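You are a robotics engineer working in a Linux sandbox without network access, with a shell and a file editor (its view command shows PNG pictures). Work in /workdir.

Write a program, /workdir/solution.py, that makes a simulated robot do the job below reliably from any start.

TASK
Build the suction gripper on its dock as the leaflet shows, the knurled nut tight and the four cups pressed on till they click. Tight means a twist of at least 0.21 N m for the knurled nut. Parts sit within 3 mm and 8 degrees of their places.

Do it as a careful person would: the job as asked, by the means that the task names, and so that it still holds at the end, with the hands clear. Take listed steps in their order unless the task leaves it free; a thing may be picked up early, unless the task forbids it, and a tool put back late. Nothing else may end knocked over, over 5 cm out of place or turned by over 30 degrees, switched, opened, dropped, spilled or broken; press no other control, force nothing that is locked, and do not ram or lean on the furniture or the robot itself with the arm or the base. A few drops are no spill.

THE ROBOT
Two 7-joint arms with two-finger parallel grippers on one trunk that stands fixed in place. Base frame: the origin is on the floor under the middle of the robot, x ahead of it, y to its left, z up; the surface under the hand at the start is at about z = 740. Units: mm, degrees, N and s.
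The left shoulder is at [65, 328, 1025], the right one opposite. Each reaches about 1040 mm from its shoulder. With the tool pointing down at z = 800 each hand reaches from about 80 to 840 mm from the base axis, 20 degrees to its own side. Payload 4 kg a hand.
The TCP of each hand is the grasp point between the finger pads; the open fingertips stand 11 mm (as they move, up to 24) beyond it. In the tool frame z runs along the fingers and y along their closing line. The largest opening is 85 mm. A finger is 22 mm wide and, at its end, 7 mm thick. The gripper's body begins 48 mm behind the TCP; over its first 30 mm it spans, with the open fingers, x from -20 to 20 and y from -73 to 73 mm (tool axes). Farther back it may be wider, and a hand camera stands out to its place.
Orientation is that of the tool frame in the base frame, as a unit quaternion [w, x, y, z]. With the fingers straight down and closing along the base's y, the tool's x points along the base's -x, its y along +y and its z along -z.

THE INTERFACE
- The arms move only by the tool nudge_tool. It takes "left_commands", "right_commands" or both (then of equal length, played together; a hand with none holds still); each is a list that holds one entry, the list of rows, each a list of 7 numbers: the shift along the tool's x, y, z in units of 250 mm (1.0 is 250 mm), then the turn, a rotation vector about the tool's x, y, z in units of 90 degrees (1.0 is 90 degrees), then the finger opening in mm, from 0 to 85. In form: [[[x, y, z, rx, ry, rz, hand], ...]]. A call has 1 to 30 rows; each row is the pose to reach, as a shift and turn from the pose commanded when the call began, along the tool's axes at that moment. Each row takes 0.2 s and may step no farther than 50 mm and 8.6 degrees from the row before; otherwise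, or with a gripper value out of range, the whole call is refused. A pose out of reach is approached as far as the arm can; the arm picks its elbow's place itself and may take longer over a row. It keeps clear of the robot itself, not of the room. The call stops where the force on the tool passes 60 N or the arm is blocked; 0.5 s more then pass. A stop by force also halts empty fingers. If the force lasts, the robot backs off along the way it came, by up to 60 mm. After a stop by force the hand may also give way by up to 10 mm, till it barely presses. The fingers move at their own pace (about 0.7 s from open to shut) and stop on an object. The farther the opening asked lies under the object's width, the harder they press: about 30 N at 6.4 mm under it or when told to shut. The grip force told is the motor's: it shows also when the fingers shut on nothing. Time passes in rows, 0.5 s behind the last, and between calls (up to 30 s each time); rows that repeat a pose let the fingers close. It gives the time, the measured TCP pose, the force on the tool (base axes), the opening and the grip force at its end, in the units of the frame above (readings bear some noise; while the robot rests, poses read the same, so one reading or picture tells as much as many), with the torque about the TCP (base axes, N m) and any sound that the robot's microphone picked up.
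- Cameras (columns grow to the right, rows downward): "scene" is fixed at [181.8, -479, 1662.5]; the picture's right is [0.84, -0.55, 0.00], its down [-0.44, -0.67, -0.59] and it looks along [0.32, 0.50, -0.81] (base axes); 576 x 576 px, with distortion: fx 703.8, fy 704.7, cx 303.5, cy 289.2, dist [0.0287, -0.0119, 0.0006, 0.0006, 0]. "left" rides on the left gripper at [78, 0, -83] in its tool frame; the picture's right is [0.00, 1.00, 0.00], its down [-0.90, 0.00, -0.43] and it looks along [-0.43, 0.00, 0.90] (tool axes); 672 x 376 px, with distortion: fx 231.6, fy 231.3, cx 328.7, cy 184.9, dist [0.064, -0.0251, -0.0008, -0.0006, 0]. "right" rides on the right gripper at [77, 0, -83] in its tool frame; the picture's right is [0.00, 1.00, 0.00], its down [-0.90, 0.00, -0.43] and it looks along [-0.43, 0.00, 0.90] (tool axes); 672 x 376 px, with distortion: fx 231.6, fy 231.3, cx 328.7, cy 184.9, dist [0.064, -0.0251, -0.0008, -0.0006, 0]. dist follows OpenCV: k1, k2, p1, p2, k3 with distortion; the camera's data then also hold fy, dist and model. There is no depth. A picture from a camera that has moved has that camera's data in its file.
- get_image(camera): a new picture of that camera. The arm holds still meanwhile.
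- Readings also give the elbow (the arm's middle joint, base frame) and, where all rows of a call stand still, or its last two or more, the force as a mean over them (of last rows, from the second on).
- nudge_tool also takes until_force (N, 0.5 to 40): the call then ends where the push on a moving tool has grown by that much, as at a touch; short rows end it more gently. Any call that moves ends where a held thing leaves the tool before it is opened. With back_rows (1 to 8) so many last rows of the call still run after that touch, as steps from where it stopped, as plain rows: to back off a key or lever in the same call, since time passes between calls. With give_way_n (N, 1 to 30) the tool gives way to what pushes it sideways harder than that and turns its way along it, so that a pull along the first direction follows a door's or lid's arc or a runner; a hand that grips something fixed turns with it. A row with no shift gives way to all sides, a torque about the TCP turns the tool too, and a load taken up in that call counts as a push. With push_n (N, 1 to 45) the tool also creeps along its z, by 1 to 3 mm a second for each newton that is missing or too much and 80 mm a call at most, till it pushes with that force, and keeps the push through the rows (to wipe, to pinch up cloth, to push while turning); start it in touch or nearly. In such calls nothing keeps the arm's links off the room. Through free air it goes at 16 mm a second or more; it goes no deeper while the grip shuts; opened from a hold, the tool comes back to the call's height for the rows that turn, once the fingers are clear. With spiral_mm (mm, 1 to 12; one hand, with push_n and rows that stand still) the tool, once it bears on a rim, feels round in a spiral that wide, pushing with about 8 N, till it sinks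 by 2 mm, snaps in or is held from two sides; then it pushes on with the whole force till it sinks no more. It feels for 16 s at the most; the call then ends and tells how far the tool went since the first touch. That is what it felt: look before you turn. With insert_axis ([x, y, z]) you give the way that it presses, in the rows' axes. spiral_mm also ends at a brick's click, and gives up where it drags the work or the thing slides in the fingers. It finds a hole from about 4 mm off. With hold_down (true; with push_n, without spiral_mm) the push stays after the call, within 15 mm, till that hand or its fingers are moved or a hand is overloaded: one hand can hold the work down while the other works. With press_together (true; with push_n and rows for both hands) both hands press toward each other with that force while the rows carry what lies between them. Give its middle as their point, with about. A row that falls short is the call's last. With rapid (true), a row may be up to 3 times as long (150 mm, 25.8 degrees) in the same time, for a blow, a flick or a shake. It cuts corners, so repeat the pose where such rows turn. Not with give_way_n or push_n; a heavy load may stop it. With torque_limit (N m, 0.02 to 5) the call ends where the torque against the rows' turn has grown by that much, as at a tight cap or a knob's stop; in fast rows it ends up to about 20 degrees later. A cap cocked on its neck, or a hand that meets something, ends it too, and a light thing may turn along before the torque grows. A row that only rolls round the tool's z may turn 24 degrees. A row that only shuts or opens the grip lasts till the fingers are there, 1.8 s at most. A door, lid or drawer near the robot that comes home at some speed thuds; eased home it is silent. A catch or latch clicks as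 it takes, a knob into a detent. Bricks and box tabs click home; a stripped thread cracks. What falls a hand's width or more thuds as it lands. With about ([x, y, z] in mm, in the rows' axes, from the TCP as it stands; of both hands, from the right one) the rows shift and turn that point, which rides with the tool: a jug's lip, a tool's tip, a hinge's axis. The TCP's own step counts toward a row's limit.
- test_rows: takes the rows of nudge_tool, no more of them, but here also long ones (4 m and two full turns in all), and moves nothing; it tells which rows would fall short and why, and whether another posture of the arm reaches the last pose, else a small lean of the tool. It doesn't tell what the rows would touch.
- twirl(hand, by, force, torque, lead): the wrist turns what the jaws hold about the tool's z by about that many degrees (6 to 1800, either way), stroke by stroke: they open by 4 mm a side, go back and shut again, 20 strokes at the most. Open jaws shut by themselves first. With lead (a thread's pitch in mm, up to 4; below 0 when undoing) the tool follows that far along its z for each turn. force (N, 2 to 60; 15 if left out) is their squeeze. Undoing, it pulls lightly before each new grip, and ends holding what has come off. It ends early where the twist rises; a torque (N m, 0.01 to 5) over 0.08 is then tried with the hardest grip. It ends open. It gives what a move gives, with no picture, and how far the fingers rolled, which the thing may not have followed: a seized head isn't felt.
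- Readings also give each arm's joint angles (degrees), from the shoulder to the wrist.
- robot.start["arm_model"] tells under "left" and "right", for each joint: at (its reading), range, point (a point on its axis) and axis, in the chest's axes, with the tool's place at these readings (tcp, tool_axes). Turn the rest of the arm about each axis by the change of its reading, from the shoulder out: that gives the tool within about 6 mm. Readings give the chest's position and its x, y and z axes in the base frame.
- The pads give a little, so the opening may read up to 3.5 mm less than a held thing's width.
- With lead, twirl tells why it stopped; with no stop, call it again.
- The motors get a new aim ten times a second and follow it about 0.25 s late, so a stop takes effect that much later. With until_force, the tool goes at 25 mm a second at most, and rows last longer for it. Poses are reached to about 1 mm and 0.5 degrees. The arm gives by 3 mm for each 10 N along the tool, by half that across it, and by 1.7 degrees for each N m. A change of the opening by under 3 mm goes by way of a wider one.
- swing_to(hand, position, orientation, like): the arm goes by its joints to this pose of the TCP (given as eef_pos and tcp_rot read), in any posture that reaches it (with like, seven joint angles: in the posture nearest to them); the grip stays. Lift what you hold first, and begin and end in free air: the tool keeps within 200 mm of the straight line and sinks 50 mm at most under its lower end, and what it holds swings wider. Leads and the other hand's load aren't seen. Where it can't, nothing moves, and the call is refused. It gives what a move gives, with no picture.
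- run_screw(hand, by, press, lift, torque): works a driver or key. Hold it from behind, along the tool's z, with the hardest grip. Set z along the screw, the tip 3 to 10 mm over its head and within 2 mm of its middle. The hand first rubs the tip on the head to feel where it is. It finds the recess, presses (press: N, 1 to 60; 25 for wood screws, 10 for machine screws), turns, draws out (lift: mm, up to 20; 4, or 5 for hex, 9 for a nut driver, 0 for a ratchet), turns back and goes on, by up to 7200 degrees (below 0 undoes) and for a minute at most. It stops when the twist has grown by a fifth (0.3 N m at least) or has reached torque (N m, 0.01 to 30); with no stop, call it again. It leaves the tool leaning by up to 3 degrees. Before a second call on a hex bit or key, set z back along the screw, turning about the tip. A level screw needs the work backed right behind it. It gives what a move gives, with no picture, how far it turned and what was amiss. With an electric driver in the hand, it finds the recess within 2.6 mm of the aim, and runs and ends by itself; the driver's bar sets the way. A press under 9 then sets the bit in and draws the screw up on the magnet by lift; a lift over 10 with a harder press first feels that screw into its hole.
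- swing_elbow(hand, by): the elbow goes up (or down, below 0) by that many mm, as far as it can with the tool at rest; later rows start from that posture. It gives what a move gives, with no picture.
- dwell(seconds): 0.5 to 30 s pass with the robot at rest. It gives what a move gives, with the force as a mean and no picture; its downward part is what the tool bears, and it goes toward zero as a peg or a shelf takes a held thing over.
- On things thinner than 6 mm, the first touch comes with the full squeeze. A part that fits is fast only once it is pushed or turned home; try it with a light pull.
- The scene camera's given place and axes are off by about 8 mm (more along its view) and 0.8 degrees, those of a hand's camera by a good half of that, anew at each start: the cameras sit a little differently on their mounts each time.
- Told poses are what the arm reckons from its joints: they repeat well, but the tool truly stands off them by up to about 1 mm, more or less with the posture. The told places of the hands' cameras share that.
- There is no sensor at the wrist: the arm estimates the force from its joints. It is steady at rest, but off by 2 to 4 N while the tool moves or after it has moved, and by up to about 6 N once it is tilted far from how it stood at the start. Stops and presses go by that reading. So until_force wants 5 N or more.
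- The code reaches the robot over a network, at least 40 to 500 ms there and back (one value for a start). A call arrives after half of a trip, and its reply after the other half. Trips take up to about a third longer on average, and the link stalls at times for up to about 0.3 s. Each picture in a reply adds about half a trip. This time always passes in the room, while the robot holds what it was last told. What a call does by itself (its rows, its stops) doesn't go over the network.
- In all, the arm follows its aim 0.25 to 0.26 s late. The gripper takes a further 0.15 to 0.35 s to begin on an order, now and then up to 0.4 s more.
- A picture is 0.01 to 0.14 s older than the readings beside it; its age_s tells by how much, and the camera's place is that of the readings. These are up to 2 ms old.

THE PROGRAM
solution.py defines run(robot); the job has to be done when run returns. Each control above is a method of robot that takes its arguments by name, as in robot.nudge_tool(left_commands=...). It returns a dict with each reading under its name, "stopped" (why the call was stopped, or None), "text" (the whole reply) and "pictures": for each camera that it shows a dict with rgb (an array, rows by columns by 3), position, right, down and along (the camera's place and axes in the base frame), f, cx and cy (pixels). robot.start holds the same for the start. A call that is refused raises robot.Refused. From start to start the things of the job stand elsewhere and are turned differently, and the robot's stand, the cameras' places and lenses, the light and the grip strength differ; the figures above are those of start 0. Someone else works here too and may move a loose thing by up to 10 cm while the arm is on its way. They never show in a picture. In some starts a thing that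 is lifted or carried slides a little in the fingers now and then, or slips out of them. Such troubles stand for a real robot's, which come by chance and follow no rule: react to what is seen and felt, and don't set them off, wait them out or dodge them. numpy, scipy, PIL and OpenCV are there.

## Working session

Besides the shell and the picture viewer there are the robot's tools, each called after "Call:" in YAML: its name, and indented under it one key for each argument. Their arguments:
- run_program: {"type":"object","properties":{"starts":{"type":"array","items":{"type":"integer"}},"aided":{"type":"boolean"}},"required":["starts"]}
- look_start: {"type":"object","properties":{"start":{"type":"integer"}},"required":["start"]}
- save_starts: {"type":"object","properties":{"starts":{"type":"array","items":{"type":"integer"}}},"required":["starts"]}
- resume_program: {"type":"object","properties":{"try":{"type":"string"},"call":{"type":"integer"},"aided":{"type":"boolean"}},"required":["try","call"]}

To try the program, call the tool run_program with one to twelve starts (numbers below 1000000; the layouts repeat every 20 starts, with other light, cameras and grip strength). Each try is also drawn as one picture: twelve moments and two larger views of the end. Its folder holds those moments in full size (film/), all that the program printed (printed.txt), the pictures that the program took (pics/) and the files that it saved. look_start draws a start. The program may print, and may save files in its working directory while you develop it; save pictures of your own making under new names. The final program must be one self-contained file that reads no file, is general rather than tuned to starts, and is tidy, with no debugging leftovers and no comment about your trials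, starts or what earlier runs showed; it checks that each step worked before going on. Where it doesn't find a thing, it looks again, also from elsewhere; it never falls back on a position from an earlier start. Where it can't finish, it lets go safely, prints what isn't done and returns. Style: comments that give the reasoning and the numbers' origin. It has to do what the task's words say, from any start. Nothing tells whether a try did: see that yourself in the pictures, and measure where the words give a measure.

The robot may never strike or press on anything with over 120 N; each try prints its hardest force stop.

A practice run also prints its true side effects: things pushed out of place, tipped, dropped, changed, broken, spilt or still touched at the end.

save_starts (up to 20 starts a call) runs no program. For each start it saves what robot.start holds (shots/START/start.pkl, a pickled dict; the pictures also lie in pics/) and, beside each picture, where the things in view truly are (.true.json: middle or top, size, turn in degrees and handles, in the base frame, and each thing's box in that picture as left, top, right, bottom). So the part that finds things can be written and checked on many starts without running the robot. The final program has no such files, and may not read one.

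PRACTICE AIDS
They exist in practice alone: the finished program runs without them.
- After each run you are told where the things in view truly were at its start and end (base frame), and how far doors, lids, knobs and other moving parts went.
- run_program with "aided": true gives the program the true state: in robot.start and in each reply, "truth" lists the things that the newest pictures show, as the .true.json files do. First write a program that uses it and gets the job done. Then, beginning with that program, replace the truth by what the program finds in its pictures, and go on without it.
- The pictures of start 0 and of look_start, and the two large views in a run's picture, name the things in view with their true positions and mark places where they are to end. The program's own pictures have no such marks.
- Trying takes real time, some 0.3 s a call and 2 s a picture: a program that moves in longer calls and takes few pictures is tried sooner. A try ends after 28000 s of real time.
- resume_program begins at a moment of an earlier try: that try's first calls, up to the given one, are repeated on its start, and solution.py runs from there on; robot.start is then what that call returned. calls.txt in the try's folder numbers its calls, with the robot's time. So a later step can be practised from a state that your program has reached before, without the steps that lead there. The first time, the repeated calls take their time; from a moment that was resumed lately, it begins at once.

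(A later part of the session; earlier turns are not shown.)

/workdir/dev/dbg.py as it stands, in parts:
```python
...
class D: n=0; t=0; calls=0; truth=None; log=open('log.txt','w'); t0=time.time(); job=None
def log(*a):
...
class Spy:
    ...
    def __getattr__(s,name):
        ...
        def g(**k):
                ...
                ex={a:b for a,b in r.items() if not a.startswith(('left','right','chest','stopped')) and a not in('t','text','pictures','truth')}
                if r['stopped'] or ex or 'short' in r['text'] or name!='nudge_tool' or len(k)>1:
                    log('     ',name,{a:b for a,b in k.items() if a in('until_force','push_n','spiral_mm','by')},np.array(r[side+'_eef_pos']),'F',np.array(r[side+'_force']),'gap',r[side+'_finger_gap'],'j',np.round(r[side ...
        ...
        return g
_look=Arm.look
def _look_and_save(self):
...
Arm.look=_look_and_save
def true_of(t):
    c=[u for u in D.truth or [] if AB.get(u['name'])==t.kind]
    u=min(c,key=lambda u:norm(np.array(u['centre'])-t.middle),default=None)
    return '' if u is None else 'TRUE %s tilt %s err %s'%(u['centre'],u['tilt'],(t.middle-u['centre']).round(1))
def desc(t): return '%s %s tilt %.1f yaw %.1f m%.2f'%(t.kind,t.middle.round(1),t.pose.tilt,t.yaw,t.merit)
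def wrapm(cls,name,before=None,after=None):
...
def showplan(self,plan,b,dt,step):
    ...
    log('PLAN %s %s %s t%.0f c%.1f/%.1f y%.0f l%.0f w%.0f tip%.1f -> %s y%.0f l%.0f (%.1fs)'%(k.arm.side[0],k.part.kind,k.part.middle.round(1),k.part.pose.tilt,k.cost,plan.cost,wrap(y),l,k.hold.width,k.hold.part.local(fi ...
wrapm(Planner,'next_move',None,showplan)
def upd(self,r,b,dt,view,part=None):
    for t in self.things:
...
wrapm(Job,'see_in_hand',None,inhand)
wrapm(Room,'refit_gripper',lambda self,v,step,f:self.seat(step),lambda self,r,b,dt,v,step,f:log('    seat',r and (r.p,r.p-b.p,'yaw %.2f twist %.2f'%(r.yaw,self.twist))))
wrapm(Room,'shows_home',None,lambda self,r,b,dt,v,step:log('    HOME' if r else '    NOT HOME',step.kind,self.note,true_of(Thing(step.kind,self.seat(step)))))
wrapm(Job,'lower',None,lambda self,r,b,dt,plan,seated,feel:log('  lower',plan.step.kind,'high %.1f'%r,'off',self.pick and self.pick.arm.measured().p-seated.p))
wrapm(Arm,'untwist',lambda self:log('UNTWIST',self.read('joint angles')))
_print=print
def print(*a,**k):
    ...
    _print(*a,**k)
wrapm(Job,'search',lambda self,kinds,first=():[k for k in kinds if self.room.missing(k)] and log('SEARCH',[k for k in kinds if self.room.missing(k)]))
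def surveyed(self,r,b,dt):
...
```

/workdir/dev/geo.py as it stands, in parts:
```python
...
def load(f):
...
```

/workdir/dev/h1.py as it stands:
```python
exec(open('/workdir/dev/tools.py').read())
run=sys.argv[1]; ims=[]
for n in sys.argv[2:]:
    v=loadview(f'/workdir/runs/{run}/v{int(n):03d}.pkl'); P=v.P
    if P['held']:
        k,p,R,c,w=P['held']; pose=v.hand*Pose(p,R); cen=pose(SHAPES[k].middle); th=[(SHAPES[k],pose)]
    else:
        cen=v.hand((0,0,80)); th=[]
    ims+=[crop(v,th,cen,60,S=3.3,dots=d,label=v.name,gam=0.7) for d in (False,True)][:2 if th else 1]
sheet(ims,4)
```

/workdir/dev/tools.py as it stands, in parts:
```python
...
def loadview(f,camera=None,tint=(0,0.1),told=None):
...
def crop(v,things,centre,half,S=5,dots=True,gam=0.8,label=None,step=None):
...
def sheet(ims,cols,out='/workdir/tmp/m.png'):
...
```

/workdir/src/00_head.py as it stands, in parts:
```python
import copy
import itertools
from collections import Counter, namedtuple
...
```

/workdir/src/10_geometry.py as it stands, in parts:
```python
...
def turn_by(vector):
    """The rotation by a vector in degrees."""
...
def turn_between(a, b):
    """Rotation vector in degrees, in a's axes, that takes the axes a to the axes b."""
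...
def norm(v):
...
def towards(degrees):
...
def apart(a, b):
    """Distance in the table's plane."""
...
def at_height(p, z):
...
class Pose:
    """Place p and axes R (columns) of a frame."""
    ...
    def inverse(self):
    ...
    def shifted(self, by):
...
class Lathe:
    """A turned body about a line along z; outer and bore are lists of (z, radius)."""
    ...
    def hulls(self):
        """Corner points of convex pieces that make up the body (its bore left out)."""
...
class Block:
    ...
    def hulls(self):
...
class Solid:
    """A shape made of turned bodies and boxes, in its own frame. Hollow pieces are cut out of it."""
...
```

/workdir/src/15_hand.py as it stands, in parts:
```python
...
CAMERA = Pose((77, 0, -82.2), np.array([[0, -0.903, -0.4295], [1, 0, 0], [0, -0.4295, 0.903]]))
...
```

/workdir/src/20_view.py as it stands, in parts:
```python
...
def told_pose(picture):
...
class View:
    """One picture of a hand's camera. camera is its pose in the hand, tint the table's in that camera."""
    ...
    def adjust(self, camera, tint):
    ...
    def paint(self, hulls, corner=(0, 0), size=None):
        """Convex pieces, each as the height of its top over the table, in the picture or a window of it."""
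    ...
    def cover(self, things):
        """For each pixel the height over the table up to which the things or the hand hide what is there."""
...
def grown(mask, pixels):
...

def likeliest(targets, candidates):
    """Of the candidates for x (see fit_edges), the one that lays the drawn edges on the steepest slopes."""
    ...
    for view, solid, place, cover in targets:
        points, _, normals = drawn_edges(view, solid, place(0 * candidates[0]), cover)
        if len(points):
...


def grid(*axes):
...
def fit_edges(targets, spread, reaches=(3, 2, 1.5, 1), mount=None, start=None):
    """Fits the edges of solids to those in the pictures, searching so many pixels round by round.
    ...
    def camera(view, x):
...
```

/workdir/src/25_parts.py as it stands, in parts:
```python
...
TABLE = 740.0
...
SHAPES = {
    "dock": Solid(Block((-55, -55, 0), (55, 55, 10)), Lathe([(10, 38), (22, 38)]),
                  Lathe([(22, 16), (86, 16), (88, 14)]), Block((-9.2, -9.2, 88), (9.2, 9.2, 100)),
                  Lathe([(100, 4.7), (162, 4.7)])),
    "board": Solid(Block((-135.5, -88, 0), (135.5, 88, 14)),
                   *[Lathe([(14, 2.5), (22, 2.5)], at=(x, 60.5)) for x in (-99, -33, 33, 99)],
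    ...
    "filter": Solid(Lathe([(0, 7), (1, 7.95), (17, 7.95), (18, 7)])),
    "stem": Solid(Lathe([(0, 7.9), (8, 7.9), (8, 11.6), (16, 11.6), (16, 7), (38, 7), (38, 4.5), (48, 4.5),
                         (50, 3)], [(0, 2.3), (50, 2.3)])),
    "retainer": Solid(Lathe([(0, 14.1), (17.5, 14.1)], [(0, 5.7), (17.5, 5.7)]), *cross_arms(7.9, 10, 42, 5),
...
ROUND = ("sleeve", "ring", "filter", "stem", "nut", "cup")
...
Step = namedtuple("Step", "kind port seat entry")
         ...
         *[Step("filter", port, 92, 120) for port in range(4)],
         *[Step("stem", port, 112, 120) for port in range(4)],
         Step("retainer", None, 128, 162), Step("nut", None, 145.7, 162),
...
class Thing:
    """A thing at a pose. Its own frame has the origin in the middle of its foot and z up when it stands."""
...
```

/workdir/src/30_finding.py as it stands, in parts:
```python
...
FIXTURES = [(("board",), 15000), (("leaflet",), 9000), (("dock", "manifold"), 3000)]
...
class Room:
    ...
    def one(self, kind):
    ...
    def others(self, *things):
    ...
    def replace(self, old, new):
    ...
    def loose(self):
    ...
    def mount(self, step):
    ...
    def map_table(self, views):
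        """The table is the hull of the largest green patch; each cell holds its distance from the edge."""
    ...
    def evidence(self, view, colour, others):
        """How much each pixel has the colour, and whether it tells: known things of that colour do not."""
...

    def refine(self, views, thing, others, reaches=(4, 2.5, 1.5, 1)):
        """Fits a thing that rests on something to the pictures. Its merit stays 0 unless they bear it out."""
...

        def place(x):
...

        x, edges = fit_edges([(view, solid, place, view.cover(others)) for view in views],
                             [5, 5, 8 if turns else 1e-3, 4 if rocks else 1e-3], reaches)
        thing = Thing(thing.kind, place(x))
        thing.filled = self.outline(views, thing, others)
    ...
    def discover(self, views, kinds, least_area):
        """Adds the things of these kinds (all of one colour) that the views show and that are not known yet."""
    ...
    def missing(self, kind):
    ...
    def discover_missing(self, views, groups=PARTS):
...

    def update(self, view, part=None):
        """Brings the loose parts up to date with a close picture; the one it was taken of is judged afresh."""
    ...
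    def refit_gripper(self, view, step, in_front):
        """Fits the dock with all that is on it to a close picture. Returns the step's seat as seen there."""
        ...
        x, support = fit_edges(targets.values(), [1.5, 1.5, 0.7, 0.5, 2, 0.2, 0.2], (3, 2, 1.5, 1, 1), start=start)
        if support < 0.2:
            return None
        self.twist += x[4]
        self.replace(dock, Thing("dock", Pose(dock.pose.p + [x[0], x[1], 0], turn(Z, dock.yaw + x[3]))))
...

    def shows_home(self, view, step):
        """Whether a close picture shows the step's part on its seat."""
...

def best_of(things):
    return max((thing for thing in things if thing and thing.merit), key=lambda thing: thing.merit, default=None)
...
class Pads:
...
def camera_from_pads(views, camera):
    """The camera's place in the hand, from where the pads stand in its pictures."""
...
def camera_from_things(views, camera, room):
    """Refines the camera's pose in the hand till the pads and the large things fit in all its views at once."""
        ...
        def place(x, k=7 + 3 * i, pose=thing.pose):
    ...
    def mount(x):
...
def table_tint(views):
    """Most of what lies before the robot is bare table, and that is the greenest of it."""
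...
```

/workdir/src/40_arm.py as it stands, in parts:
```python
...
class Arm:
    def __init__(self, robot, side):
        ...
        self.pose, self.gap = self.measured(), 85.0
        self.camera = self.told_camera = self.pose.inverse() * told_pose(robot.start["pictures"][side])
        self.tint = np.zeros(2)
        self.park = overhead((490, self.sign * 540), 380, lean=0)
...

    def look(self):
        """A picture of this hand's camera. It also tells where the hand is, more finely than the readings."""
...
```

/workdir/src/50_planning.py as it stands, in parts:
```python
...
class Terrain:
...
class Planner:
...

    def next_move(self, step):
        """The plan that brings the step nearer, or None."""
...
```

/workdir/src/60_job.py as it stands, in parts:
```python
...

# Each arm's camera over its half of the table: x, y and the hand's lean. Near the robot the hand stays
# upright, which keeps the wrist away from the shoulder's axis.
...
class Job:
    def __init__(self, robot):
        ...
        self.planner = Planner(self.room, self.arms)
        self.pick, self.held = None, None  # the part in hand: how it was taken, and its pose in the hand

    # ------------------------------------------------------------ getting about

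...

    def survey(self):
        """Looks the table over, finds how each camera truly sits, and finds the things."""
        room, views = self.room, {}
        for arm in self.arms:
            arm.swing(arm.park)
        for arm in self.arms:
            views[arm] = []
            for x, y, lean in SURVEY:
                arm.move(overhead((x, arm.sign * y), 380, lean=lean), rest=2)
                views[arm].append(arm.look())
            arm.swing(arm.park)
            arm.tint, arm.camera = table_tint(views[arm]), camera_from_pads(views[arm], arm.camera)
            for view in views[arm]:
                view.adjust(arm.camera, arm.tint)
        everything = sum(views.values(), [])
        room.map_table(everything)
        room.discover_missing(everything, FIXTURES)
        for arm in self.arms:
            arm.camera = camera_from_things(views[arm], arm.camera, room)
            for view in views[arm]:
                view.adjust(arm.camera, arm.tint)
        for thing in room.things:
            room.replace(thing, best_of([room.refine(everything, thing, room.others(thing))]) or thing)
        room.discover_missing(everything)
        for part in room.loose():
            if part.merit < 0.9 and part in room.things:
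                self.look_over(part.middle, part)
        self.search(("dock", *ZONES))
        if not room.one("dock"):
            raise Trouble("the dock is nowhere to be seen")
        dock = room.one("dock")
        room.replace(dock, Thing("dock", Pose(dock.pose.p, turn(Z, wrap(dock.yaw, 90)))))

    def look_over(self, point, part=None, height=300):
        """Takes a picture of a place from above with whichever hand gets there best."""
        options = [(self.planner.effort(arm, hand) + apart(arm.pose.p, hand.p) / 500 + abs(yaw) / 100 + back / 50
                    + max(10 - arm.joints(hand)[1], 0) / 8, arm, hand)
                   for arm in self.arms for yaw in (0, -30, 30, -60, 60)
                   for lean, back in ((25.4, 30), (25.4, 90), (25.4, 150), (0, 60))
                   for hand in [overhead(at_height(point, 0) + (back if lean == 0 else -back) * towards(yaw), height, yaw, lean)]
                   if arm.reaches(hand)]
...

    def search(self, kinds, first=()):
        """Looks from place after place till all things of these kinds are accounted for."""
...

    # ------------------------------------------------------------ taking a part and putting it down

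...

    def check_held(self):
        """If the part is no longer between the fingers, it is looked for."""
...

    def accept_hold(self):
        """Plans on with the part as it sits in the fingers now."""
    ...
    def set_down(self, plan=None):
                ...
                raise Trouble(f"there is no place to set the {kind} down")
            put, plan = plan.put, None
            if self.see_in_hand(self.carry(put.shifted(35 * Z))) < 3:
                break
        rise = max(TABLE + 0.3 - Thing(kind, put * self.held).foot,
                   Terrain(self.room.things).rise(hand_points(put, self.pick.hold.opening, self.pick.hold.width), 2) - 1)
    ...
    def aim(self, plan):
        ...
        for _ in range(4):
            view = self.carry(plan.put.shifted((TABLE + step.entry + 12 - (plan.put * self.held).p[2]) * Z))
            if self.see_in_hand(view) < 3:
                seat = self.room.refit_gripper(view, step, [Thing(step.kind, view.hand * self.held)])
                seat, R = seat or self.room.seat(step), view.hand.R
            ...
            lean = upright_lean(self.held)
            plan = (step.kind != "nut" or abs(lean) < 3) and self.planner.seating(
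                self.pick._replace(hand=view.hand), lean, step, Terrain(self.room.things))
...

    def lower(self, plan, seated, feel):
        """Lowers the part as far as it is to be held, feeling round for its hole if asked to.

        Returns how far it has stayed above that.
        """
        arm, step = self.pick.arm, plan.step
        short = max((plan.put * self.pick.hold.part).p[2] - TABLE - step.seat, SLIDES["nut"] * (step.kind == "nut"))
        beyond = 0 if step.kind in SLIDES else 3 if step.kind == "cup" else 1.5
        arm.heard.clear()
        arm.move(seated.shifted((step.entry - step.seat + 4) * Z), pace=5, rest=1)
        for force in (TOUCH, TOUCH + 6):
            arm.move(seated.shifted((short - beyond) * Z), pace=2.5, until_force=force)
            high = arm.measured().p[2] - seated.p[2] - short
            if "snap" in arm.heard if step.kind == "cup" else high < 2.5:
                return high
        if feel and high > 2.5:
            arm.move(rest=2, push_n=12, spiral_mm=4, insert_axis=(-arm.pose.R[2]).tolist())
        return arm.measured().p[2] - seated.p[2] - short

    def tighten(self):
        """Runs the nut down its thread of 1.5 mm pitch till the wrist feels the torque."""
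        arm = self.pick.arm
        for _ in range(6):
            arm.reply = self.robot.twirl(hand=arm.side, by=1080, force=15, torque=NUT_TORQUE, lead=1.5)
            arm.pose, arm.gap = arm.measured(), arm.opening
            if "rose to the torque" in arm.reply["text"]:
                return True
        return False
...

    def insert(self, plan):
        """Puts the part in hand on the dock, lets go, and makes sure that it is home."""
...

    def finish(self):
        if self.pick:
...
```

```bash
cd /workdir && awk '/STEP 10/{p=1} /STEP 11/{p=0} p' runs/012_start4/log.txt | grep -E 'PLAN|look|in hand' | cut -c1-150 | sed 's/   */ /g'; N=$(awk '/STEP 10/{p=1} /STEP 11/{p=0} p' runs/012_start4/log.txt | grep -o 'look v[0-9]*' | sed 's/look v0*//' | head -9 | tr '\n' ' '); OMP_NUM_THREADS=1 python3 dev/h1.py 012_start4 $N
```

```text
 371.2 c162 PLAN r stem [ 722.4 -373.6 749.5] t102 c1.7/2.4 y-5 l0 w23 tip13.9 -> [475. 225.] t102 +0.0 y40 l0 (3.3s)
 381.9 c165 look v050 right [ 709.02 -371.36 835.47] gap 85.2
 381.9 c165 PLAN r stem [ 722.1 -378.8 751.1] t107 c1.1/1.8 y-2 l-0 w23 tip15.2 -> [475. 225.] t107 +0.0 y40 l-0 (4.0s)
 392.8 c169 look v051 right [ 710.25 -379.67 768.51] gap 23.6
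 392.8 c169 in hand 2.4 [-0.3 -0.4 0.4 -2.2 -0. ] 0.27 [-0.4 -0.6 1.2 -6. -0. ] 0.29 TRUE [722.0, -381.0, 750.0] tilt 103 err [-0.4 1.2 0.5]
 400.4 c172 look v052 right [465.78 217.26 803.1 ] gap 23.6
 400.4 c172 in hand 3.6 [-0.1 0.1 0.2 -1.6 0. ] 0.22 [ 0.4 0.6 8.7 -21.9 0. ] 0.23 TRUE [475.0, 224.0, 784.0] tilt 103 err [-0.9 0.6 0
 402.5 c174 look v053 right [514.87 190.65 803.38] gap 23.6
 402.5 c174 in hand 0.3 [ 0. 0.1 -0.1 -0.6 -0. ] 0.22 [ 0.1 0.3 3.5 9.7 -0. ] 0.27 TRUE [526.0, 199.0, 786.0] tilt 95 err [-0.8 0.5 0.6]
 408.8 c178 look v054 right [514.36 191.57 838.22] gap 33.1
 408.8 c178 PLAN l stem [525.2 204.2 750.1] t105 c6.7/7.7 y41 l-45 w14 tip28.0 -> [525. 250.] t0 +0.0 y60 l60 (4.1s)
 423.9 c182 look v055 left [540.52 217.09 837.85] gap 85.2
 423.9 c182 PLAN l stem [526.9 203.4 749.7] t103 c4.9/6.0 y44 l-51 w23 tip9.0 -> [525. 250.] t0 +2.7 y60 l52 (3.8s)
 435.0 c186 look v056 left [529.41 205.65 767.57] gap 23.6
 435.0 c186 in hand 1.4 [-0.1 0.5 0.7 0.4 0. ] 0.29 [-15. -0.1 0.1 -1.1 0. ] 0.20 TRUE [527.0, 201.0, 750.0] tilt 103 err [ 0.3 1.9 -0
 439.7 c188 look v057 left [515.83 233.9 800.5 ] gap 23.6
 439.7 c188 in hand 1.6 [ 0.2 -0.1 0.1 0.1 0. ] 0.49 [ 0.1 -0.2 -2.9 5.6 0. ] 0.52 TRUE [527.0, 250.0, 800.0] tilt 3 err [-1.4 0.1 1.2]
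 446.2 c192 look v058 left [516.33 234.23 835.49] gap 33.1
 446.2 c192 PLAN l stem [525.8 251.4 765. ] t0 c0.6/1.0 y-10 l0 w14 tip17.0 -> port 3 +0.0 y-10 l0 (0.5s)
 451.0 c194 look v059 left [525.56 253.25 852.24] gap 85.2
 451.0 c194 PLAN l stem [525.5 252.6 765. ] t0 c0.2/0.6 y-10 l0 w14 tip17.0 -> port 3 +0.0 y-10 l0 (0.2s)
 457.9 c198 look v060 left [525.84 252.38 781.56] gap 13.9
 457.9 c198 in hand 0.5 [ 0.1 0.1 0.1 -0.3 -0. ] 0.42 [ 0.1 0.1 0.1 -0.3 -0. ] 0.41 TRUE [527.0, 251.0, 765.0] tilt 1 err [-1.4 1.5 -0.1]
 463.1 c200 look v061 left [534.28 -50.11 915.8 ] gap 13.9
 463.1 c200 in hand 0.5 [ 0. -0. -0. -0. 0.] 0.49 [ 0.1 -0. -0.1 -0.1 0. ] 0.49 TRUE [535.0, -51.0, 900.0] tilt 1 err [-1.1 0.8 -0.8]
 470.2 c205 look v062 left [534.46 -49.83 960.13] gap 24.4
```

View /workdir/tmp/m.png

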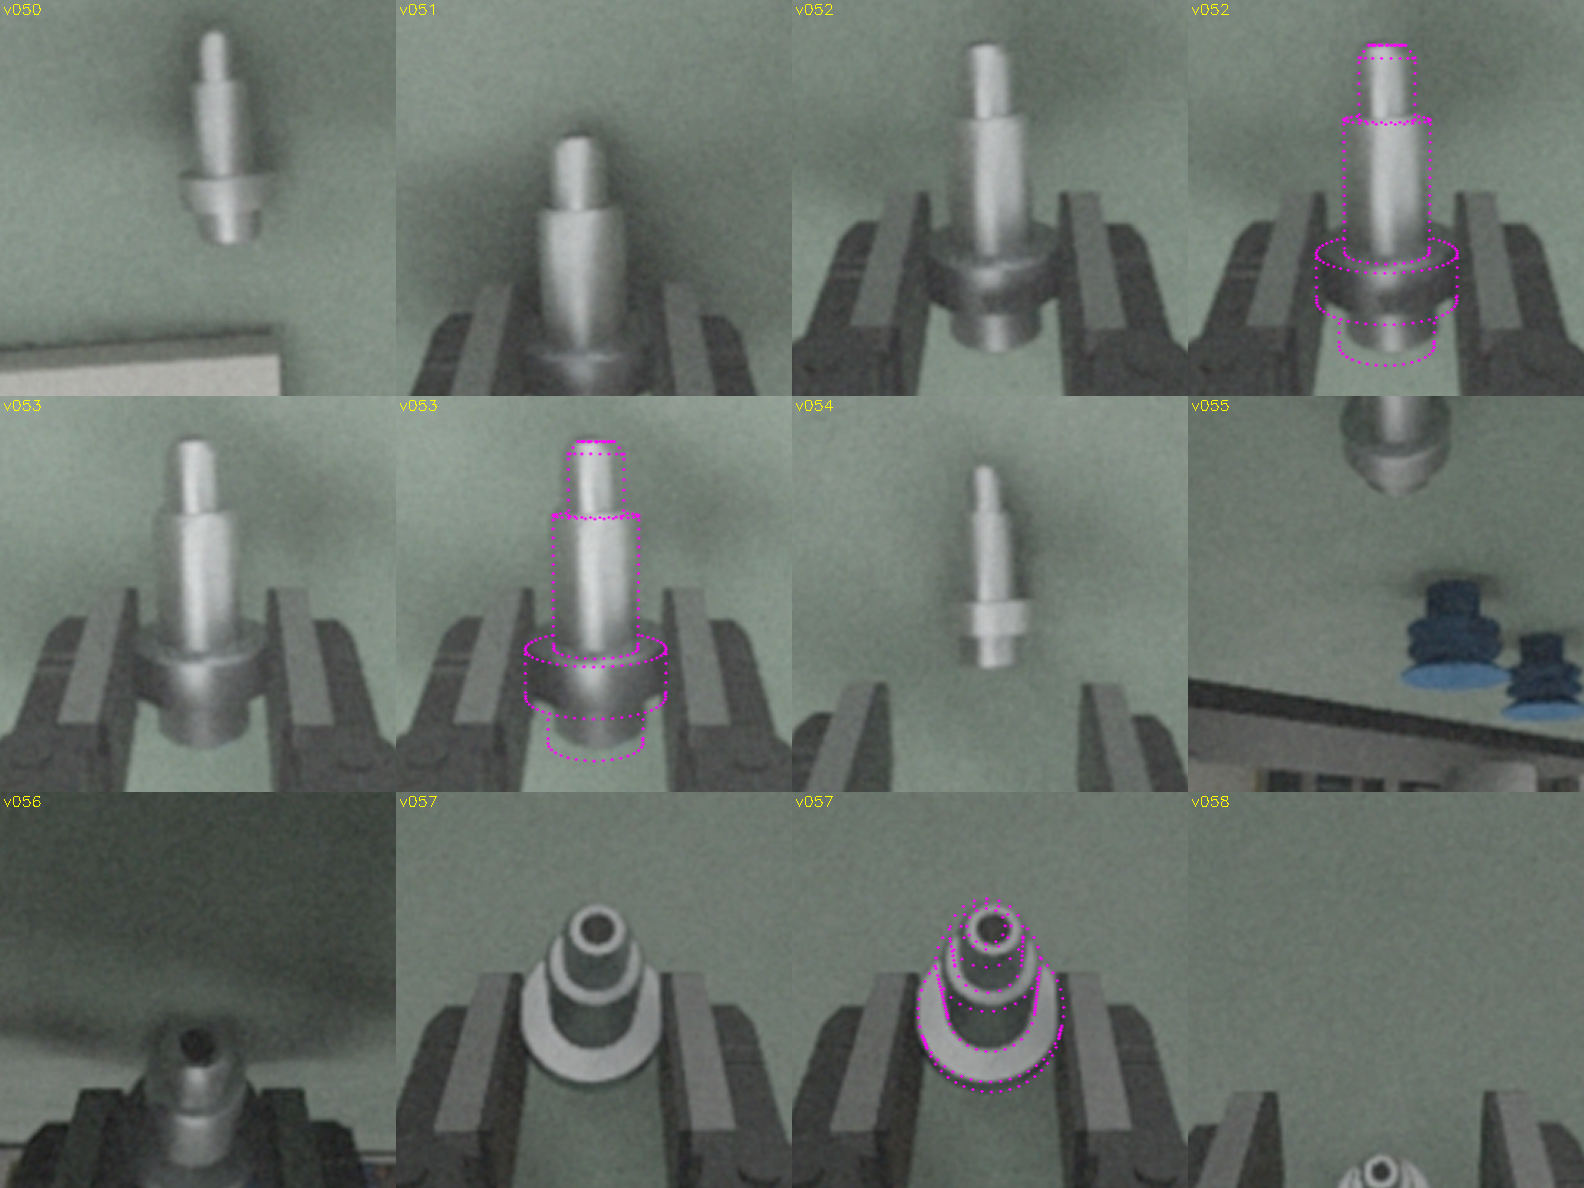

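```bash
cd /workdir && cat > dev/h4.py <<'E'
exec(open('/workdir/dev/tools.py').read())
kind=sys.argv[1]
vs=[]
for run in ('012_start0','012_start4','012_start1'):
    for f in sorted(glob.glob(f'/workdir/runs/{run}/v*.pkl')):
        P=pickle.load(open(f,'rb'))
        if P['held'] and P['held'][0]==kind: vs.append(loadview(f))
vs=[v for v in vs][:14]
def score(sol):
    out=[]
    for v in vs:
        k,p,R,c,w=v.P['held']; h=Pose(p,R)
        x,s=fit_edges([(v,sol,lambda x:v.hand*Pose(c+x[:3],turn_by((0,x[3],0)))*h.shifted(-c),v.cover([]))],[1,0.4,1,2]); out.append(s)
    return np.array(out)
if kind=='stem':
    def mk(c0=0,r0=7.9,z1=8,c1=0,r1=11.6,z2=16,r2=7,z3=38,r3=4.5,z4=48,r4=3,b=2.3):
        o=([(0,r0-c0),(c0,r0)] if c0 else [(0,r0)])+[(z1,r0)]+([(z1,r1-c1),(z1+c1,r1)] if c1 else [(z1,r1)])+[(z2,r1),(z2,r2),(z3,r2),(z3,r3),(z4,r3),(50,r4)]
        return Solid(Lathe(o,[(0,b),(50,b)]))
    cur={}; opts=dict(c0=(0,1,1.5,2,2.5),r3=(3.8,4,4.2,4.5),z1=(8,9,10),c1=(0,1,2),z2=(15,16,17),z3=(37,38,39),r4=(3,3.4,3.8),z4=(47,48,49),r1=(11.3,11.6,12),r2=(6.7,7,7.3),r0=(7.6,7.9,8.2),b=(2,2.3,2.6))
    for k,o in opts.items():
        sc=[score(mk(**dict(cur,**{k:a}))).mean() for a in o]; cur[k]=o[int(np.argmax(sc))]; print(k,o,np.round(sc,3),flush=True)
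    print(score(SHAPES[kind]),score(mk(**cur)))
    sol=mk(**cur); ims=[]
    for v in [v for v in vs if v.name in('v052','v057','v061')]+vs[:1]:
        k,p,R,c,w=v.P['held']; h=Pose(p,R); pl=lambda x:v.hand*Pose(c+x[:3],turn_by((0,x[3],0)))*h.shifted(-c)
        x,s=fit_edges([(v,sol,pl,v.cover([]))],[1,0.4,1,2]); ims.append(crop(v,[(sol,pl(x))],pl(x)(sol.middle),55,S=6,gam=0.7))
    sheet(ims[:4],2)
E
OMP_NUM_THREADS=1 python3 dev/h4.py stem
```

```text
c0 (0, 1, 1.5, 2, 2.5) [0.46 0.47 0.46 0.47 0.46]
r3 (3.8, 4, 4.2, 4.5) [0.41 0.42 0.45 0.47]
z1 (8, 9, 10) [0.47 0.46 0.43]
c1 (0, 1, 2) [0.47 0.47 0.44]
z2 (15, 16, 17) [0.47 0.47 0.46]
z3 (37, 38, 39) [0.47 0.47 0.47]
r4 (3, 3.4, 3.8) [0.47 0.47 0.45]
z4 (47, 48, 49) [0.46 0.47 0.45]
r1 (11.3, 11.6, 12) [0.46 0.47 0.47]
r2 (6.7, 7, 7.3) [0.49 0.47 0.45]
r0 (7.6, 7.9, 8.2) [0.49 0.49 0.49]
b (2, 2.3, 2.6) [0.49 0.49 0.5 ]
[0.6  0.56 0.5  0.53 0.52 0.37 0.47 0.48 0.24 0.23 0.49 0.48 0.46 0.47] [0.62 0.61 0.6  0.59 0.52 0.43 0.5  0.51 0.26 0.28 0.56 0.5  0.47 0.51]
```

View /workdir/tmp/m.png

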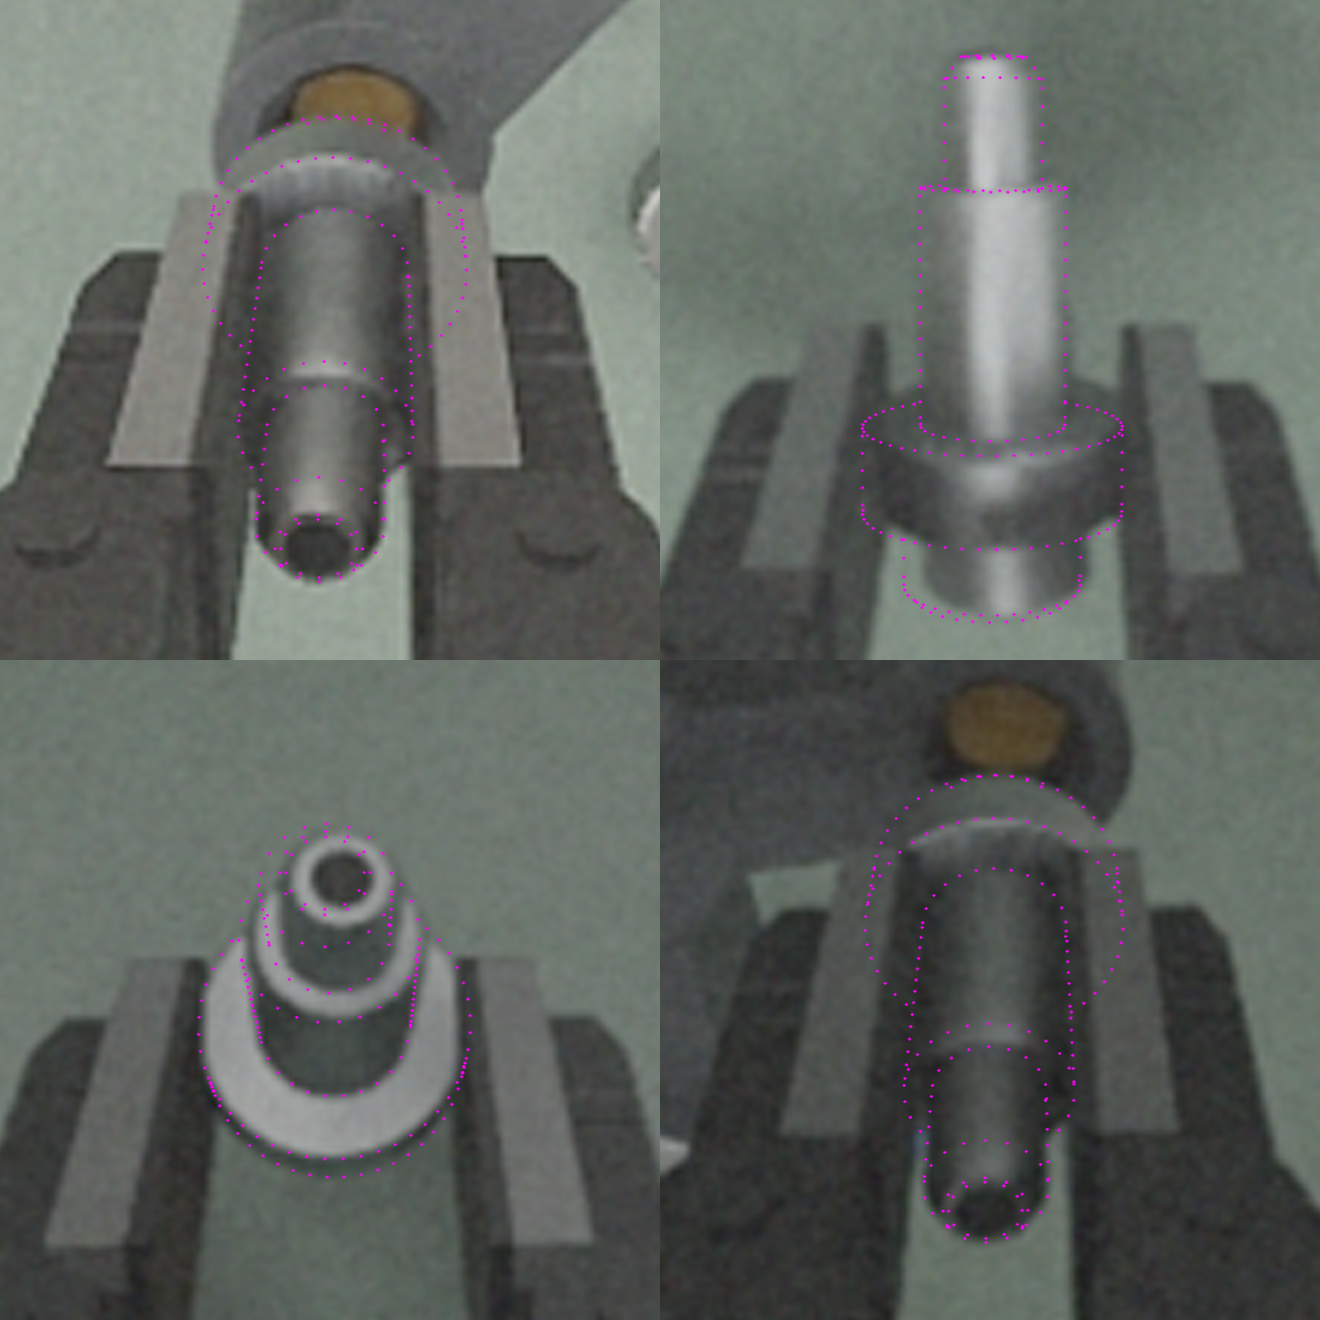

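```bash
cd /workdir && cat > dev/sub.py <<'E'
def sub(f,a,b):
    f='/workdir/'+f; s=open(f).read(); assert s.count(a)==1,(f,s.count(a),a); open(f,'w').write(s.replace(a,b))
def between(f,a,b,new):
    f='/workdir/'+f; s=open(f).read(); i=s.index(a); j=s.index(b,i) if b else len(s); open(f,'w').write(s[:i]+new+s[j:])
E
python3 - <<'E'
exec(open('/workdir/dev/sub.py').read())
f='src/25_parts.py'
sub(f,'''Solid(Lathe([(0, 7.9), (8, 7.9), (8, 11.6), (16, 11.6), (16, 7), (38, 7), (38, 4.5), (48, 4.5),
                         (50, 3)], [(0, 2.3), (50, 2.3)])),''','''Solid(Lathe([(0, 6.4), (1.5, 7.9), (8, 7.9), (8, 11.6), (16, 11.6), (16, 6.9), (38, 6.9), (38, 4.5),
                         (48, 4.5), (50, 3.2)], [(0, 2.5), (50, 2.5)])),''')
sub(f,'Step("stem", port, 112, 120)','Step("stem", port, 111.5, 120)')

f='src/40_arm.py'
between(f,'    def look(self):',None,'''    def picture(self):
        return self.robot.get_image(camera=self.side)["pictures"][self.side]

    def view(self, picture):
        """A picture also tells where the hand is, more finely than the readings do."""
        hand = told_pose(picture) * self.told_camera.inverse()
        return View(picture, hand, self.opening, self.camera, self.tint)

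    def look(self):
        view = self.view(self.picture())
        self.offset, self.pose = self.offset + view.hand.p - self.measured().p, view.hand
        return view

    def sweep(self, poses):
        """Views from these poses. Their readings' mean also gives the camera's told place in the hand."""
        pictures, mounts = [], []
        for pose in poses:
            self.swing(pose)
            pictures.append(self.picture())
            mounts.append(self.measured().inverse() * told_pose(pictures[-1]))
        self.camera = self.told_camera = Pose(np.mean([mount.p for mount in mounts], 0),
                                              Rotation.from_matrix([mount.R for mount in mounts]).mean().as_matrix())
        return [self.view(picture) for picture in pictures]
''')
sub(f,'''        self.camera = self.told_camera = self.pose.inverse() * told_pose(robot.start["pictures"][side])
''','''        self.camera = self.told_camera = CAMERA
''')

f='src/30_finding.py'
sub(f,'''        x, edges = fit_edges([(view, solid, place, view.cover(others)) for view in views],
                             [5, 5, 8 if turns else 1e-3, 4 if rocks else 1e-3], reaches)
''','''        targets = [(view, solid, place, view.cover(others)) for view in views]
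        start = likeliest(targets, grid(*[np.arange(-search, search + 1, 2.0)] * 2, [0], [0])) if search else None
        x, edges = fit_edges(targets, [5, 5, 8 if turns else 1e-3, 4 if rocks else 1e-3], reaches, start=start)
''')
sub(f,'def refine(self, views, thing, others, reaches=(4, 2.5, 1.5, 1)):','def refine(self, views, thing, others, reaches=(4, 2.5, 1.5, 1), search=0):')
sub(f,'''    def update(self, view, part=None):''','''    def confirm(self, views, kinds, least_area):
        """Finds a large thing afresh in the last view, which has it whole, and keeps what fits all views best."""
        old = self.one(kinds[0])
        self.replace(old, None)
        self.discover(views[-1:], kinds, least_area)
        new = self.one(kinds[0])
        fits = [self.refine(views, thing, self.others(new), search=search)
                for thing in (old, new) if thing for search in (0, 24)]
        self.replace(new, best_of(fits) or old)

    def update(self, view, part=None):''')
between(f,'    def shows_home(self, view, step):','def best_of','''    def height_over_seat(self, view, step):
        """How far over its seat a close picture shows the step's part, upright; None if it doesn't."""
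        seat = self.refit_gripper(view, step, [Thing(step.kind, self.seat(step))] * (step.kind != "filter"))
        seat = seat or self.seat(step)
        if step.kind == "filter":
            # A filter that is home lies 10 mm deep: there is bronze in the port's mouth and none round it.
            mouth = view.paint([seat(hull) for hull in Lathe([(27.9, 10.6), (28, 10.6)]).hulls()]) > 0
            near = view.paint([seat(hull) for hull in Lathe([(28, 18), (44, 18)]).hulls()]) > 0
            bronze, tells = self.evidence(view, "bronze", self.loose())
            self.note = bronze[mouth].mean(), bronze[near & tells & ~grown(mouth, 1)].sum() / mouth.sum()
            return 0.0 if self.note[0] > 0.1 and self.note[1] < 0.1 else None
        targets = [(view, SHAPES[step.kind], seat.shifted, view.cover(self.things))]
        start = likeliest(targets, grid([-1, 0, 1], [-1, 0, 1], np.arange(-2, 68 if step.port is None else 14, 2)))
        off, support = fit_edges(targets, [0.7, 0.7, 1], start=start)
        self.note = off, support
        return float(off[2]) if support > 0.25 else None


''')
sub(f,'''        if support < 0.2:
            return None
''','''        self.support = support
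        if support < 0.2:
            return None
''')

f='src/50_planning.py'
sub(f,'''    def next_move(self, step):''','''    def revised(self, plan):
        """The plan made anew for what a close look has shown of its part, or None if that is quite different."""
        old = plan.pick.part
        for part in self.room.loose():
            if part.kind == old.kind and apart(part.middle, old.middle) < 12 and abs(part.pose.tilt - old.pose.tilt) < 30:
                return self.mounting(part, plan.step, self.room.things) if plan.step else self.shifting(part)
        return None

    def next_move(self, step):''')

f='src/60_job.py'
between(f,"# Each arm's camera over","HOVER =",'''SURVEY = [(380, 500), (680, 400), (680, 130), (380, 170)]  # each arm's camera over its half of the table
''')
between(f,"    def survey(self):","    def search(self",'''    def survey(self):
        """Looks the table over, finds how each camera truly sits, and finds the things."""
        room, views = self.room, {}
        for arm in self.arms:
            arm.swing(arm.park)
        for arm in self.arms:
            views[arm] = arm.sweep([overhead((x, arm.sign * y), 380) for x, y in SURVEY])
            arm.swing(arm.park)
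            arm.tint, arm.camera = table_tint(views[arm]), camera_from_pads(views[arm], arm.camera)
            for view in views[arm]:
                view.adjust(arm.camera, arm.tint)
        everything = sum(views.values(), [])
        room.map_table(everything)
        for kinds, least_area in FIXTURES:
            room.discover_missing(everything, [(kinds, least_area)])
            if kinds[0] == "dock":
                self.search(kinds[:1], groups=FIXTURES[2:])
            if kinds[0] != "leaflet" and room.one(kinds[0]):
                arm, view = self.view_of(room.one(kinds[0]).middle, 380)
                views[arm].append(view)
                everything.append(view)
                room.confirm(everything, kinds, least_area)
        if not room.one("dock"):
            raise Trouble("the dock is nowhere to be seen")
        for arm in self.arms:
            arm.camera = camera_from_things(views[arm], arm.camera, room)
            for view in views[arm]:
                view.adjust(arm.camera, arm.tint)
        for thing in room.things:
            room.replace(thing, best_of([room.refine(everything, thing, room.others(thing))]) or thing)
        room.discover_missing(everything)
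        for part in room.loose():
            if part.merit < 0.9 and part in room.things:
                self.look_over(part.middle, part)
        self.search(ZONES)

    def view_of(self, point, height):
        """The arm that gets there best, and its picture of a place from this height."""
        options = []
        for arm, yaw, (lean, back) in itertools.product(
                self.arms, (0, -30, 30, -60, 60), ((25.4, 0.25), (25.4, 0.05), (25.4, 0.5), (25.4, 0.7), (0, -0.2))):
            # The camera stands back by a share of its height, so that the fingers hide nothing near the place.
            hand = overhead(at_height(point, 0) - back * height * towards(yaw), height, yaw, lean)
            if arm.reaches(hand):
                options.append((apart(arm.pose.p, hand.p) / 600 + abs(yaw) / 100 + abs(back - 0.25) * 3
                                + max(12 - arm.joints(hand)[1], 0) / 8, arm, hand))
        if not options:
            raise Hitch("a place to be looked at is out of reach")
        _, arm, hand = min(options, key=lambda option: option[0])
        self.go(arm, self.clear_pose(arm, hand, 85), 85)
        return arm, arm.look()

    def look_over(self, point, part=None):
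        self.room.update(self.view_of(point, 300)[1], part)

''')
between(f,"    def search(self","    # ------------------------------------------------------------ taking a part",'''    def search(self, kinds, first=(), groups=None):
        """Looks from place after place till all things of these kinds are accounted for."""
        places = [(x, y * way) for x, way in ((540, 1), (330, -1), (750, 1)) for y in range(-480, 721, 240)]
        for point in [*first, *places]:
            if not any(self.room.missing(kind) for kind in kinds):
                break
            with contextlib.suppress(Hitch):
                if groups:
                    self.room.discover_missing([self.view_of(point, 380)[1]], groups)
                else:
                    self.look_over(point)

''')
sub('src/00_head.py','import copy\n','import contextlib\nimport copy\n')
between(f,"    def check_held(self):","    def accept_hold",'''    def check_held(self, plan):
        """If the part is no longer between the fingers, it is looked for."""
        pick, arm = self.pick, self.pick.arm
        if (arm.grip(0) if arm.reply["stopped"] else arm.opening) < pick.hold.width - 8:
            self.pick, self.held, fell_at = None, None, arm.pose.p
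            if plan.step and apart(fell_at, plan.put.p) < 60:
                self.go(arm, self.clear_pose(arm, plan.put.shifted(HOVER * Z), pick.hold.opening), pick.hold.opening)
                self.inspect(arm, plan.step, slipped=True)
            self.search((pick.part.kind,), [fell_at])
            raise Hitch(f"the {pick.part.kind} slipped out of the fingers")

    def carry(self, plan, goal):
        """Takes the part in hand to the goal and returns a picture of it there."""
        arm = self.pick.arm
        far = apart(arm.pose.p, goal.p)
        try:
            # It stays low for most of the way, so that it does not fall far if it slips.
            if far > 230 and goal.p[2] > arm.pose.p[2] + 90:
                near = arm.between(arm.pose, goal)(1 - 160 / far)
                near = self.clear_pose(arm, Pose(at_height(near.p, arm.pose.p[2] + 45), near.R), 0)
                if arm.reaches(near):
                    self.go(arm, near)
            self.go(arm, goal)
        finally:
            self.check_held(plan)
        return arm.look()

    def see_in_hand(self, view, lifted=True):
        """Finds how the part sits in the fingers.

        Returns how far its ends are from where the plan has them, or infinity if it can't be made out.
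        """
        hold, solid, before = self.pick.hold, self.pick.part.solid, self.held
        down = -view.hand.R[2]
        across = np.cross(Y, down)

        def held(x):
            return (Pose(hold.contact + x[0] * across + x[1] * Y + x[2] * down, turn_by((0, x[3], x[4])))
                    * before.shifted(-hold.contact))

        targets = [(view, solid, lambda x: view.hand * held(x), view.cover([]))]
        spread = np.array([0.7, 0.4, 0.5, 1.2, 1e-3 if self.pick.part.kind in ROUND else 1])
        x, support = fit_edges(targets, spread)
        self.note = [x, support]
        # One picture can't tell across from down, so only what can have happened is tried: on the table the
        # part may stand off to a side; in the air it may sink and tip, and tip far if it was knocked.
        searches = [grid(np.arange(-15, 15.1, 0.75), [0], [0], [0], [0])]
        if lifted:
            searches = [grid([0], [0], np.arange(-6, 14), tip + np.arange(-15, 16, 3), [0])
                        for tip in ([0] if support > 0.8 * self.plainness else range(-90, 91, 30))]
        fits = [fit_edges(targets, spread * 1.5, (3, 2, 2, 1.5, 1), start=likeliest(targets, starts, starts.mean(0) * [0, 0, 0, 1, 0]))
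                for starts in searches]
        slid, better = max(fits, key=lambda fit: fit[1])
        self.note += [slid, better]
        if better > 1.25 * support + 0.05:
            x, support = slid, better
        if not lifted:
            self.plainness = support
        if support < 0.45 * self.plainness:
            return np.inf
        self.held = held(x)
        ends = np.array([0 * Z, solid.height * Z])
        return float(np.linalg.norm(self.held(ends) - hold.part(ends), axis=1).max())

''')
sub(f,'''        self.pick, self.held = None, None  # the part in hand: how it was taken, and its pose in the hand
''','''        self.pick, self.held = None, None  # the part in hand: how it was taken, and its pose in the hand
        self.plainness = 0.0  # the share of its edges that showed when it was gripped
''')
sub('src/20_view.py','''def likeliest(targets, candidates):''','''def likeliest(targets, candidates, typical=None):''')
sub('src/20_view.py','place(0 * candidates[0])','place(0 * candidates[0] if typical is None else typical)')
sub(f,'''            put, plan = plan.put, None
            if self.see_in_hand(self.carry(put.shifted(35 * Z))) < 3:
                break
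''','''            put = plan.put
            if not 4 < self.see_in_hand(self.carry(plan, put.shifted(35 * Z))) < np.inf:
                break
            plan = None
''')
sub(f,'''            view = self.carry(plan.put.shifted((TABLE + step.entry + 12 - (plan.put * self.held).p[2]) * Z))
            if self.see_in_hand(view) < 3:
''','''            view = self.carry(plan, plan.put.shifted((TABLE + step.entry + 12 - (plan.put * self.held).p[2]) * Z))
            slid = self.see_in_hand(view)
            if slid < 3.5:
''')
sub(f,'''            plan = (step.kind != "nut" or abs(lean) < 3) and self.planner.seating(''','''            plan = slid < np.inf and abs(lean) < (3 if step.kind == "nut" else 35) and self.planner.seating(''')
between(f,"    def lower(self, plan","    def tighten",'''    def lower(self, plan, seated, feel):
        """Lowers the part as far as it is to be held, feeling round for its hole if asked to.

        Returns whether it got there. A cup that stays on the barb's ridge, 7 mm up, is pressed home later.
        """
        arm, step = self.pick.arm, plan.step
        short = max((plan.put * self.pick.hold.part).p[2] - TABLE - step.seat, SLIDES["nut"] * (step.kind == "nut"))
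        beyond = 0 if step.kind in SLIDES else 3 if step.kind == "cup" else 1.5

        def down_to(leeway):
            off = arm.measured().p - seated.p - short * Z
            return norm(off[:2]) < 5 and -8 < off[2] < leeway

        arm.heard.clear()
        arm.move(seated.shifted((step.entry - step.seat + 4) * Z), pace=5, rest=1)
        for force in (TOUCH, TOUCH + 6):
            arm.move(seated.shifted((short - beyond) * Z), pace=2.5, until_force=force)
            self.check_held(plan)
            if "snap" in arm.heard if step.kind == "cup" else down_to(3):
                return True
        leeway = {"nut": 4, "cup": 8.5}.get(step.kind, 3)
        if feel and not down_to(leeway):
            arm.move(rest=2, push_n=12, spiral_mm=4, insert_axis=(-arm.pose.R[2]).tolist())
            self.check_held(plan)
        return down_to(leeway)

''')
between(f,"    def insert(self, plan):","    def finish",'''    def inspect(self, arm, step, slipped=False):
        """Looks whether the step's part is home. One that is lodged over its seat counts as loose again."""
        room = self.room
        height = room.height_over_seat(arm.look(), step)
        if height is None:
            self.search((step.kind,), [room.seat(step).p])
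            # A part that went in as it should and is nowhere else to be found is there after all.
            if slipped or not room.missing(step.kind):
                return
        elif step.kind == "cup":
            if "snap" not in arm.heard and not self.press_cup(arm, step):
                raise Trouble("a cup does not click")
        elif height > 6 or (slipped and step.kind == "nut"):
            room.things.append(Thing(step.kind, room.seat(step).shifted(height * Z)))
            return
        room.mount(step)

    def insert(self, plan):
        """Puts the part in hand on the dock, lets go, and makes sure that it is home."""
        arm, step, opening = self.pick.arm, plan.step, self.pick.hold.opening
        for attempt in range(3):
            plan, seated = self.aim(plan)
            if self.lower(plan, seated, feel=attempt > 0):
                break
        else:
            raise Hitch(f"the {step.kind} does not go on")
        if step.kind == "nut" and not self.tighten():
            raise Trouble("the nut does not get tight")
        self.let_go(arm, opening)
        self.inspect(arm, step)
        if step not in self.room.mounted:
            raise Hitch(f"the {step.kind} is not on its seat")

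    # ------------------------------------------------------------ step by step

    def next_plan(self, step):
        """The next move towards the step, planned from a close look at the part that is to be taken."""
        plan = None
        for _ in range(12):
            if not any(part.kind == step.kind for part in self.room.loose()):
                self.search((step.kind,))
            plan = plan or self.planner.next_move(step)
            if not plan:
                raise Trouble(f"no {step.kind} is to be seen where a hand can get at it")
            pick = plan.pick
            self.sight(pick)
            plan = self.planner.revised(plan)
            if plan and plan.pick.arm is pick.arm and apart(plan.pick.hand.p, pick.arm.pose.p) < 30 \\
                    and norm(turn_between(plan.pick.hand.R, pick.hand.R)) < 50:
                return plan
        raise Hitch(f"the pictures of the {pick.part.kind} do not agree")

    def do(self, step):
        for _ in range(25):
            try:
                if self.pick:
                    self.set_down()
                plan = self.next_plan(step)
                self.take(plan.pick)
                (self.insert if plan.step else self.set_down)(plan)
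            except Hitch as hitch:
                print(f"Trying again: {hitch}.")
            if step in self.room.mounted:
                return
        raise Trouble(f"the {step.kind} could not be brought to its place")

''')
f='dev/dbg.py'
sub(f,"wrapm(Planner,'next_move',None,showplan)","wrapm(Planner,'next_move',None,showplan)\nwrapm(Planner,'revised',None,lambda self,p,b,dt,old:showplan(self,p,b,dt,old.step))")
between(f,"wrapm(Room,'refit_gripper'","wrapm(Arm,'untwist'","""wrapm(Room,'refit_gripper',lambda self,v,step,f:self.seat(step),lambda self,r,b,dt,v,step,f:log('    seat',r and (r.p.round(1),(r.p-b.p).round(1),'yaw %.1f twist %.1f'%(r.yaw,self.twist)),'s%.2f'%self.support))
wrapm(Room,'height_over_seat',None,lambda self,r,b,dt,v,step:log('    HOME' if r is not None and r<6 else '    NOT HOME',step.kind,np.hstack(self.note),true_of(Thing(step.kind,self.seat(step)))))
wrapm(Job,'lower',None,lambda self,r,b,dt,plan,seated,feel:log('  lower' if r else '  LOWER FAILED',plan.step.kind,'off',self.pick and self.pick.arm.measured().p-seated.p))
wrapm(Room,'confirm',lambda self,v,k,l:self.one(k[0]),lambda self,r,b,dt,v,k,l:log('  confirm',desc(b),'->',desc(self.one(k[0])),'%.0fs'%dt))
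""")
between(f,"_look=Arm.look","def true_of","""_view=Arm.view
def _view_and_save(self,P):
    v=_view(self,P); D.n+=1; Q=dict(P); Q['rgb']=cv2.imencode('.png',np.asarray(Q['rgb']))[1]; j=D.job
    Q.update(gap=v.gap,hand=(v.hand.p,v.hand.R),camera=(self.camera.p,self.camera.R),tint=self.tint,side=self.side,truth=D.truth,
             things=[(t.kind,t.pose.p,t.pose.R) for t in j.room.things],mounted={tuple(s):j.room.things.index(t) for s,t in j.room.mounted.items()},twist=j.room.twist,
             held=j.held and (j.pick.part.kind,j.held.p,j.held.R,j.pick.hold.contact,j.pick.hold.width))
    v.name='v%03d'%D.n; pickle.dump(Q,open(v.name+'.pkl','wb')); log('   look',v.name,self.side,v.hand.p,'gap',v.gap)
    return v
Arm.view=_view_and_save
""")
sub(f,"lambda self,kinds,first=():","lambda self,kinds,first=(),groups=None:")
sub(f,"""    u=min(c,key=lambda u:norm(np.array(u['centre'])-t.middle),default=None)
    return '' if u is None else""","""    u=min(c,key=lambda u:norm(np.array(u['centre'])-t.middle),default=None)
    return '' if u is None or (t.kind=='cup' and len(c)<4 and norm(np.array(u['centre'])-t.middle)>45) else""")
sub(f,"if r['stopped'] or ex or 'short' in r['text'] or name!='nudge_tool' or len(k)>1:","if r['stopped'] or ex or 'short' in r['text'] or name not in('nudge_tool','swing_to') or (len(k)>1 and name!='swing_to'):")
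E
dev/build.sh dev/dbg.py; grep -n "dock.yaw" src/*.py
```

```text
src/30_finding.py:285:        self.replace(dock, Thing("dock", Pose(dock.pose.p + [x[0], x[1], 0], turn(Z, dock.yaw + x[3]))))
```

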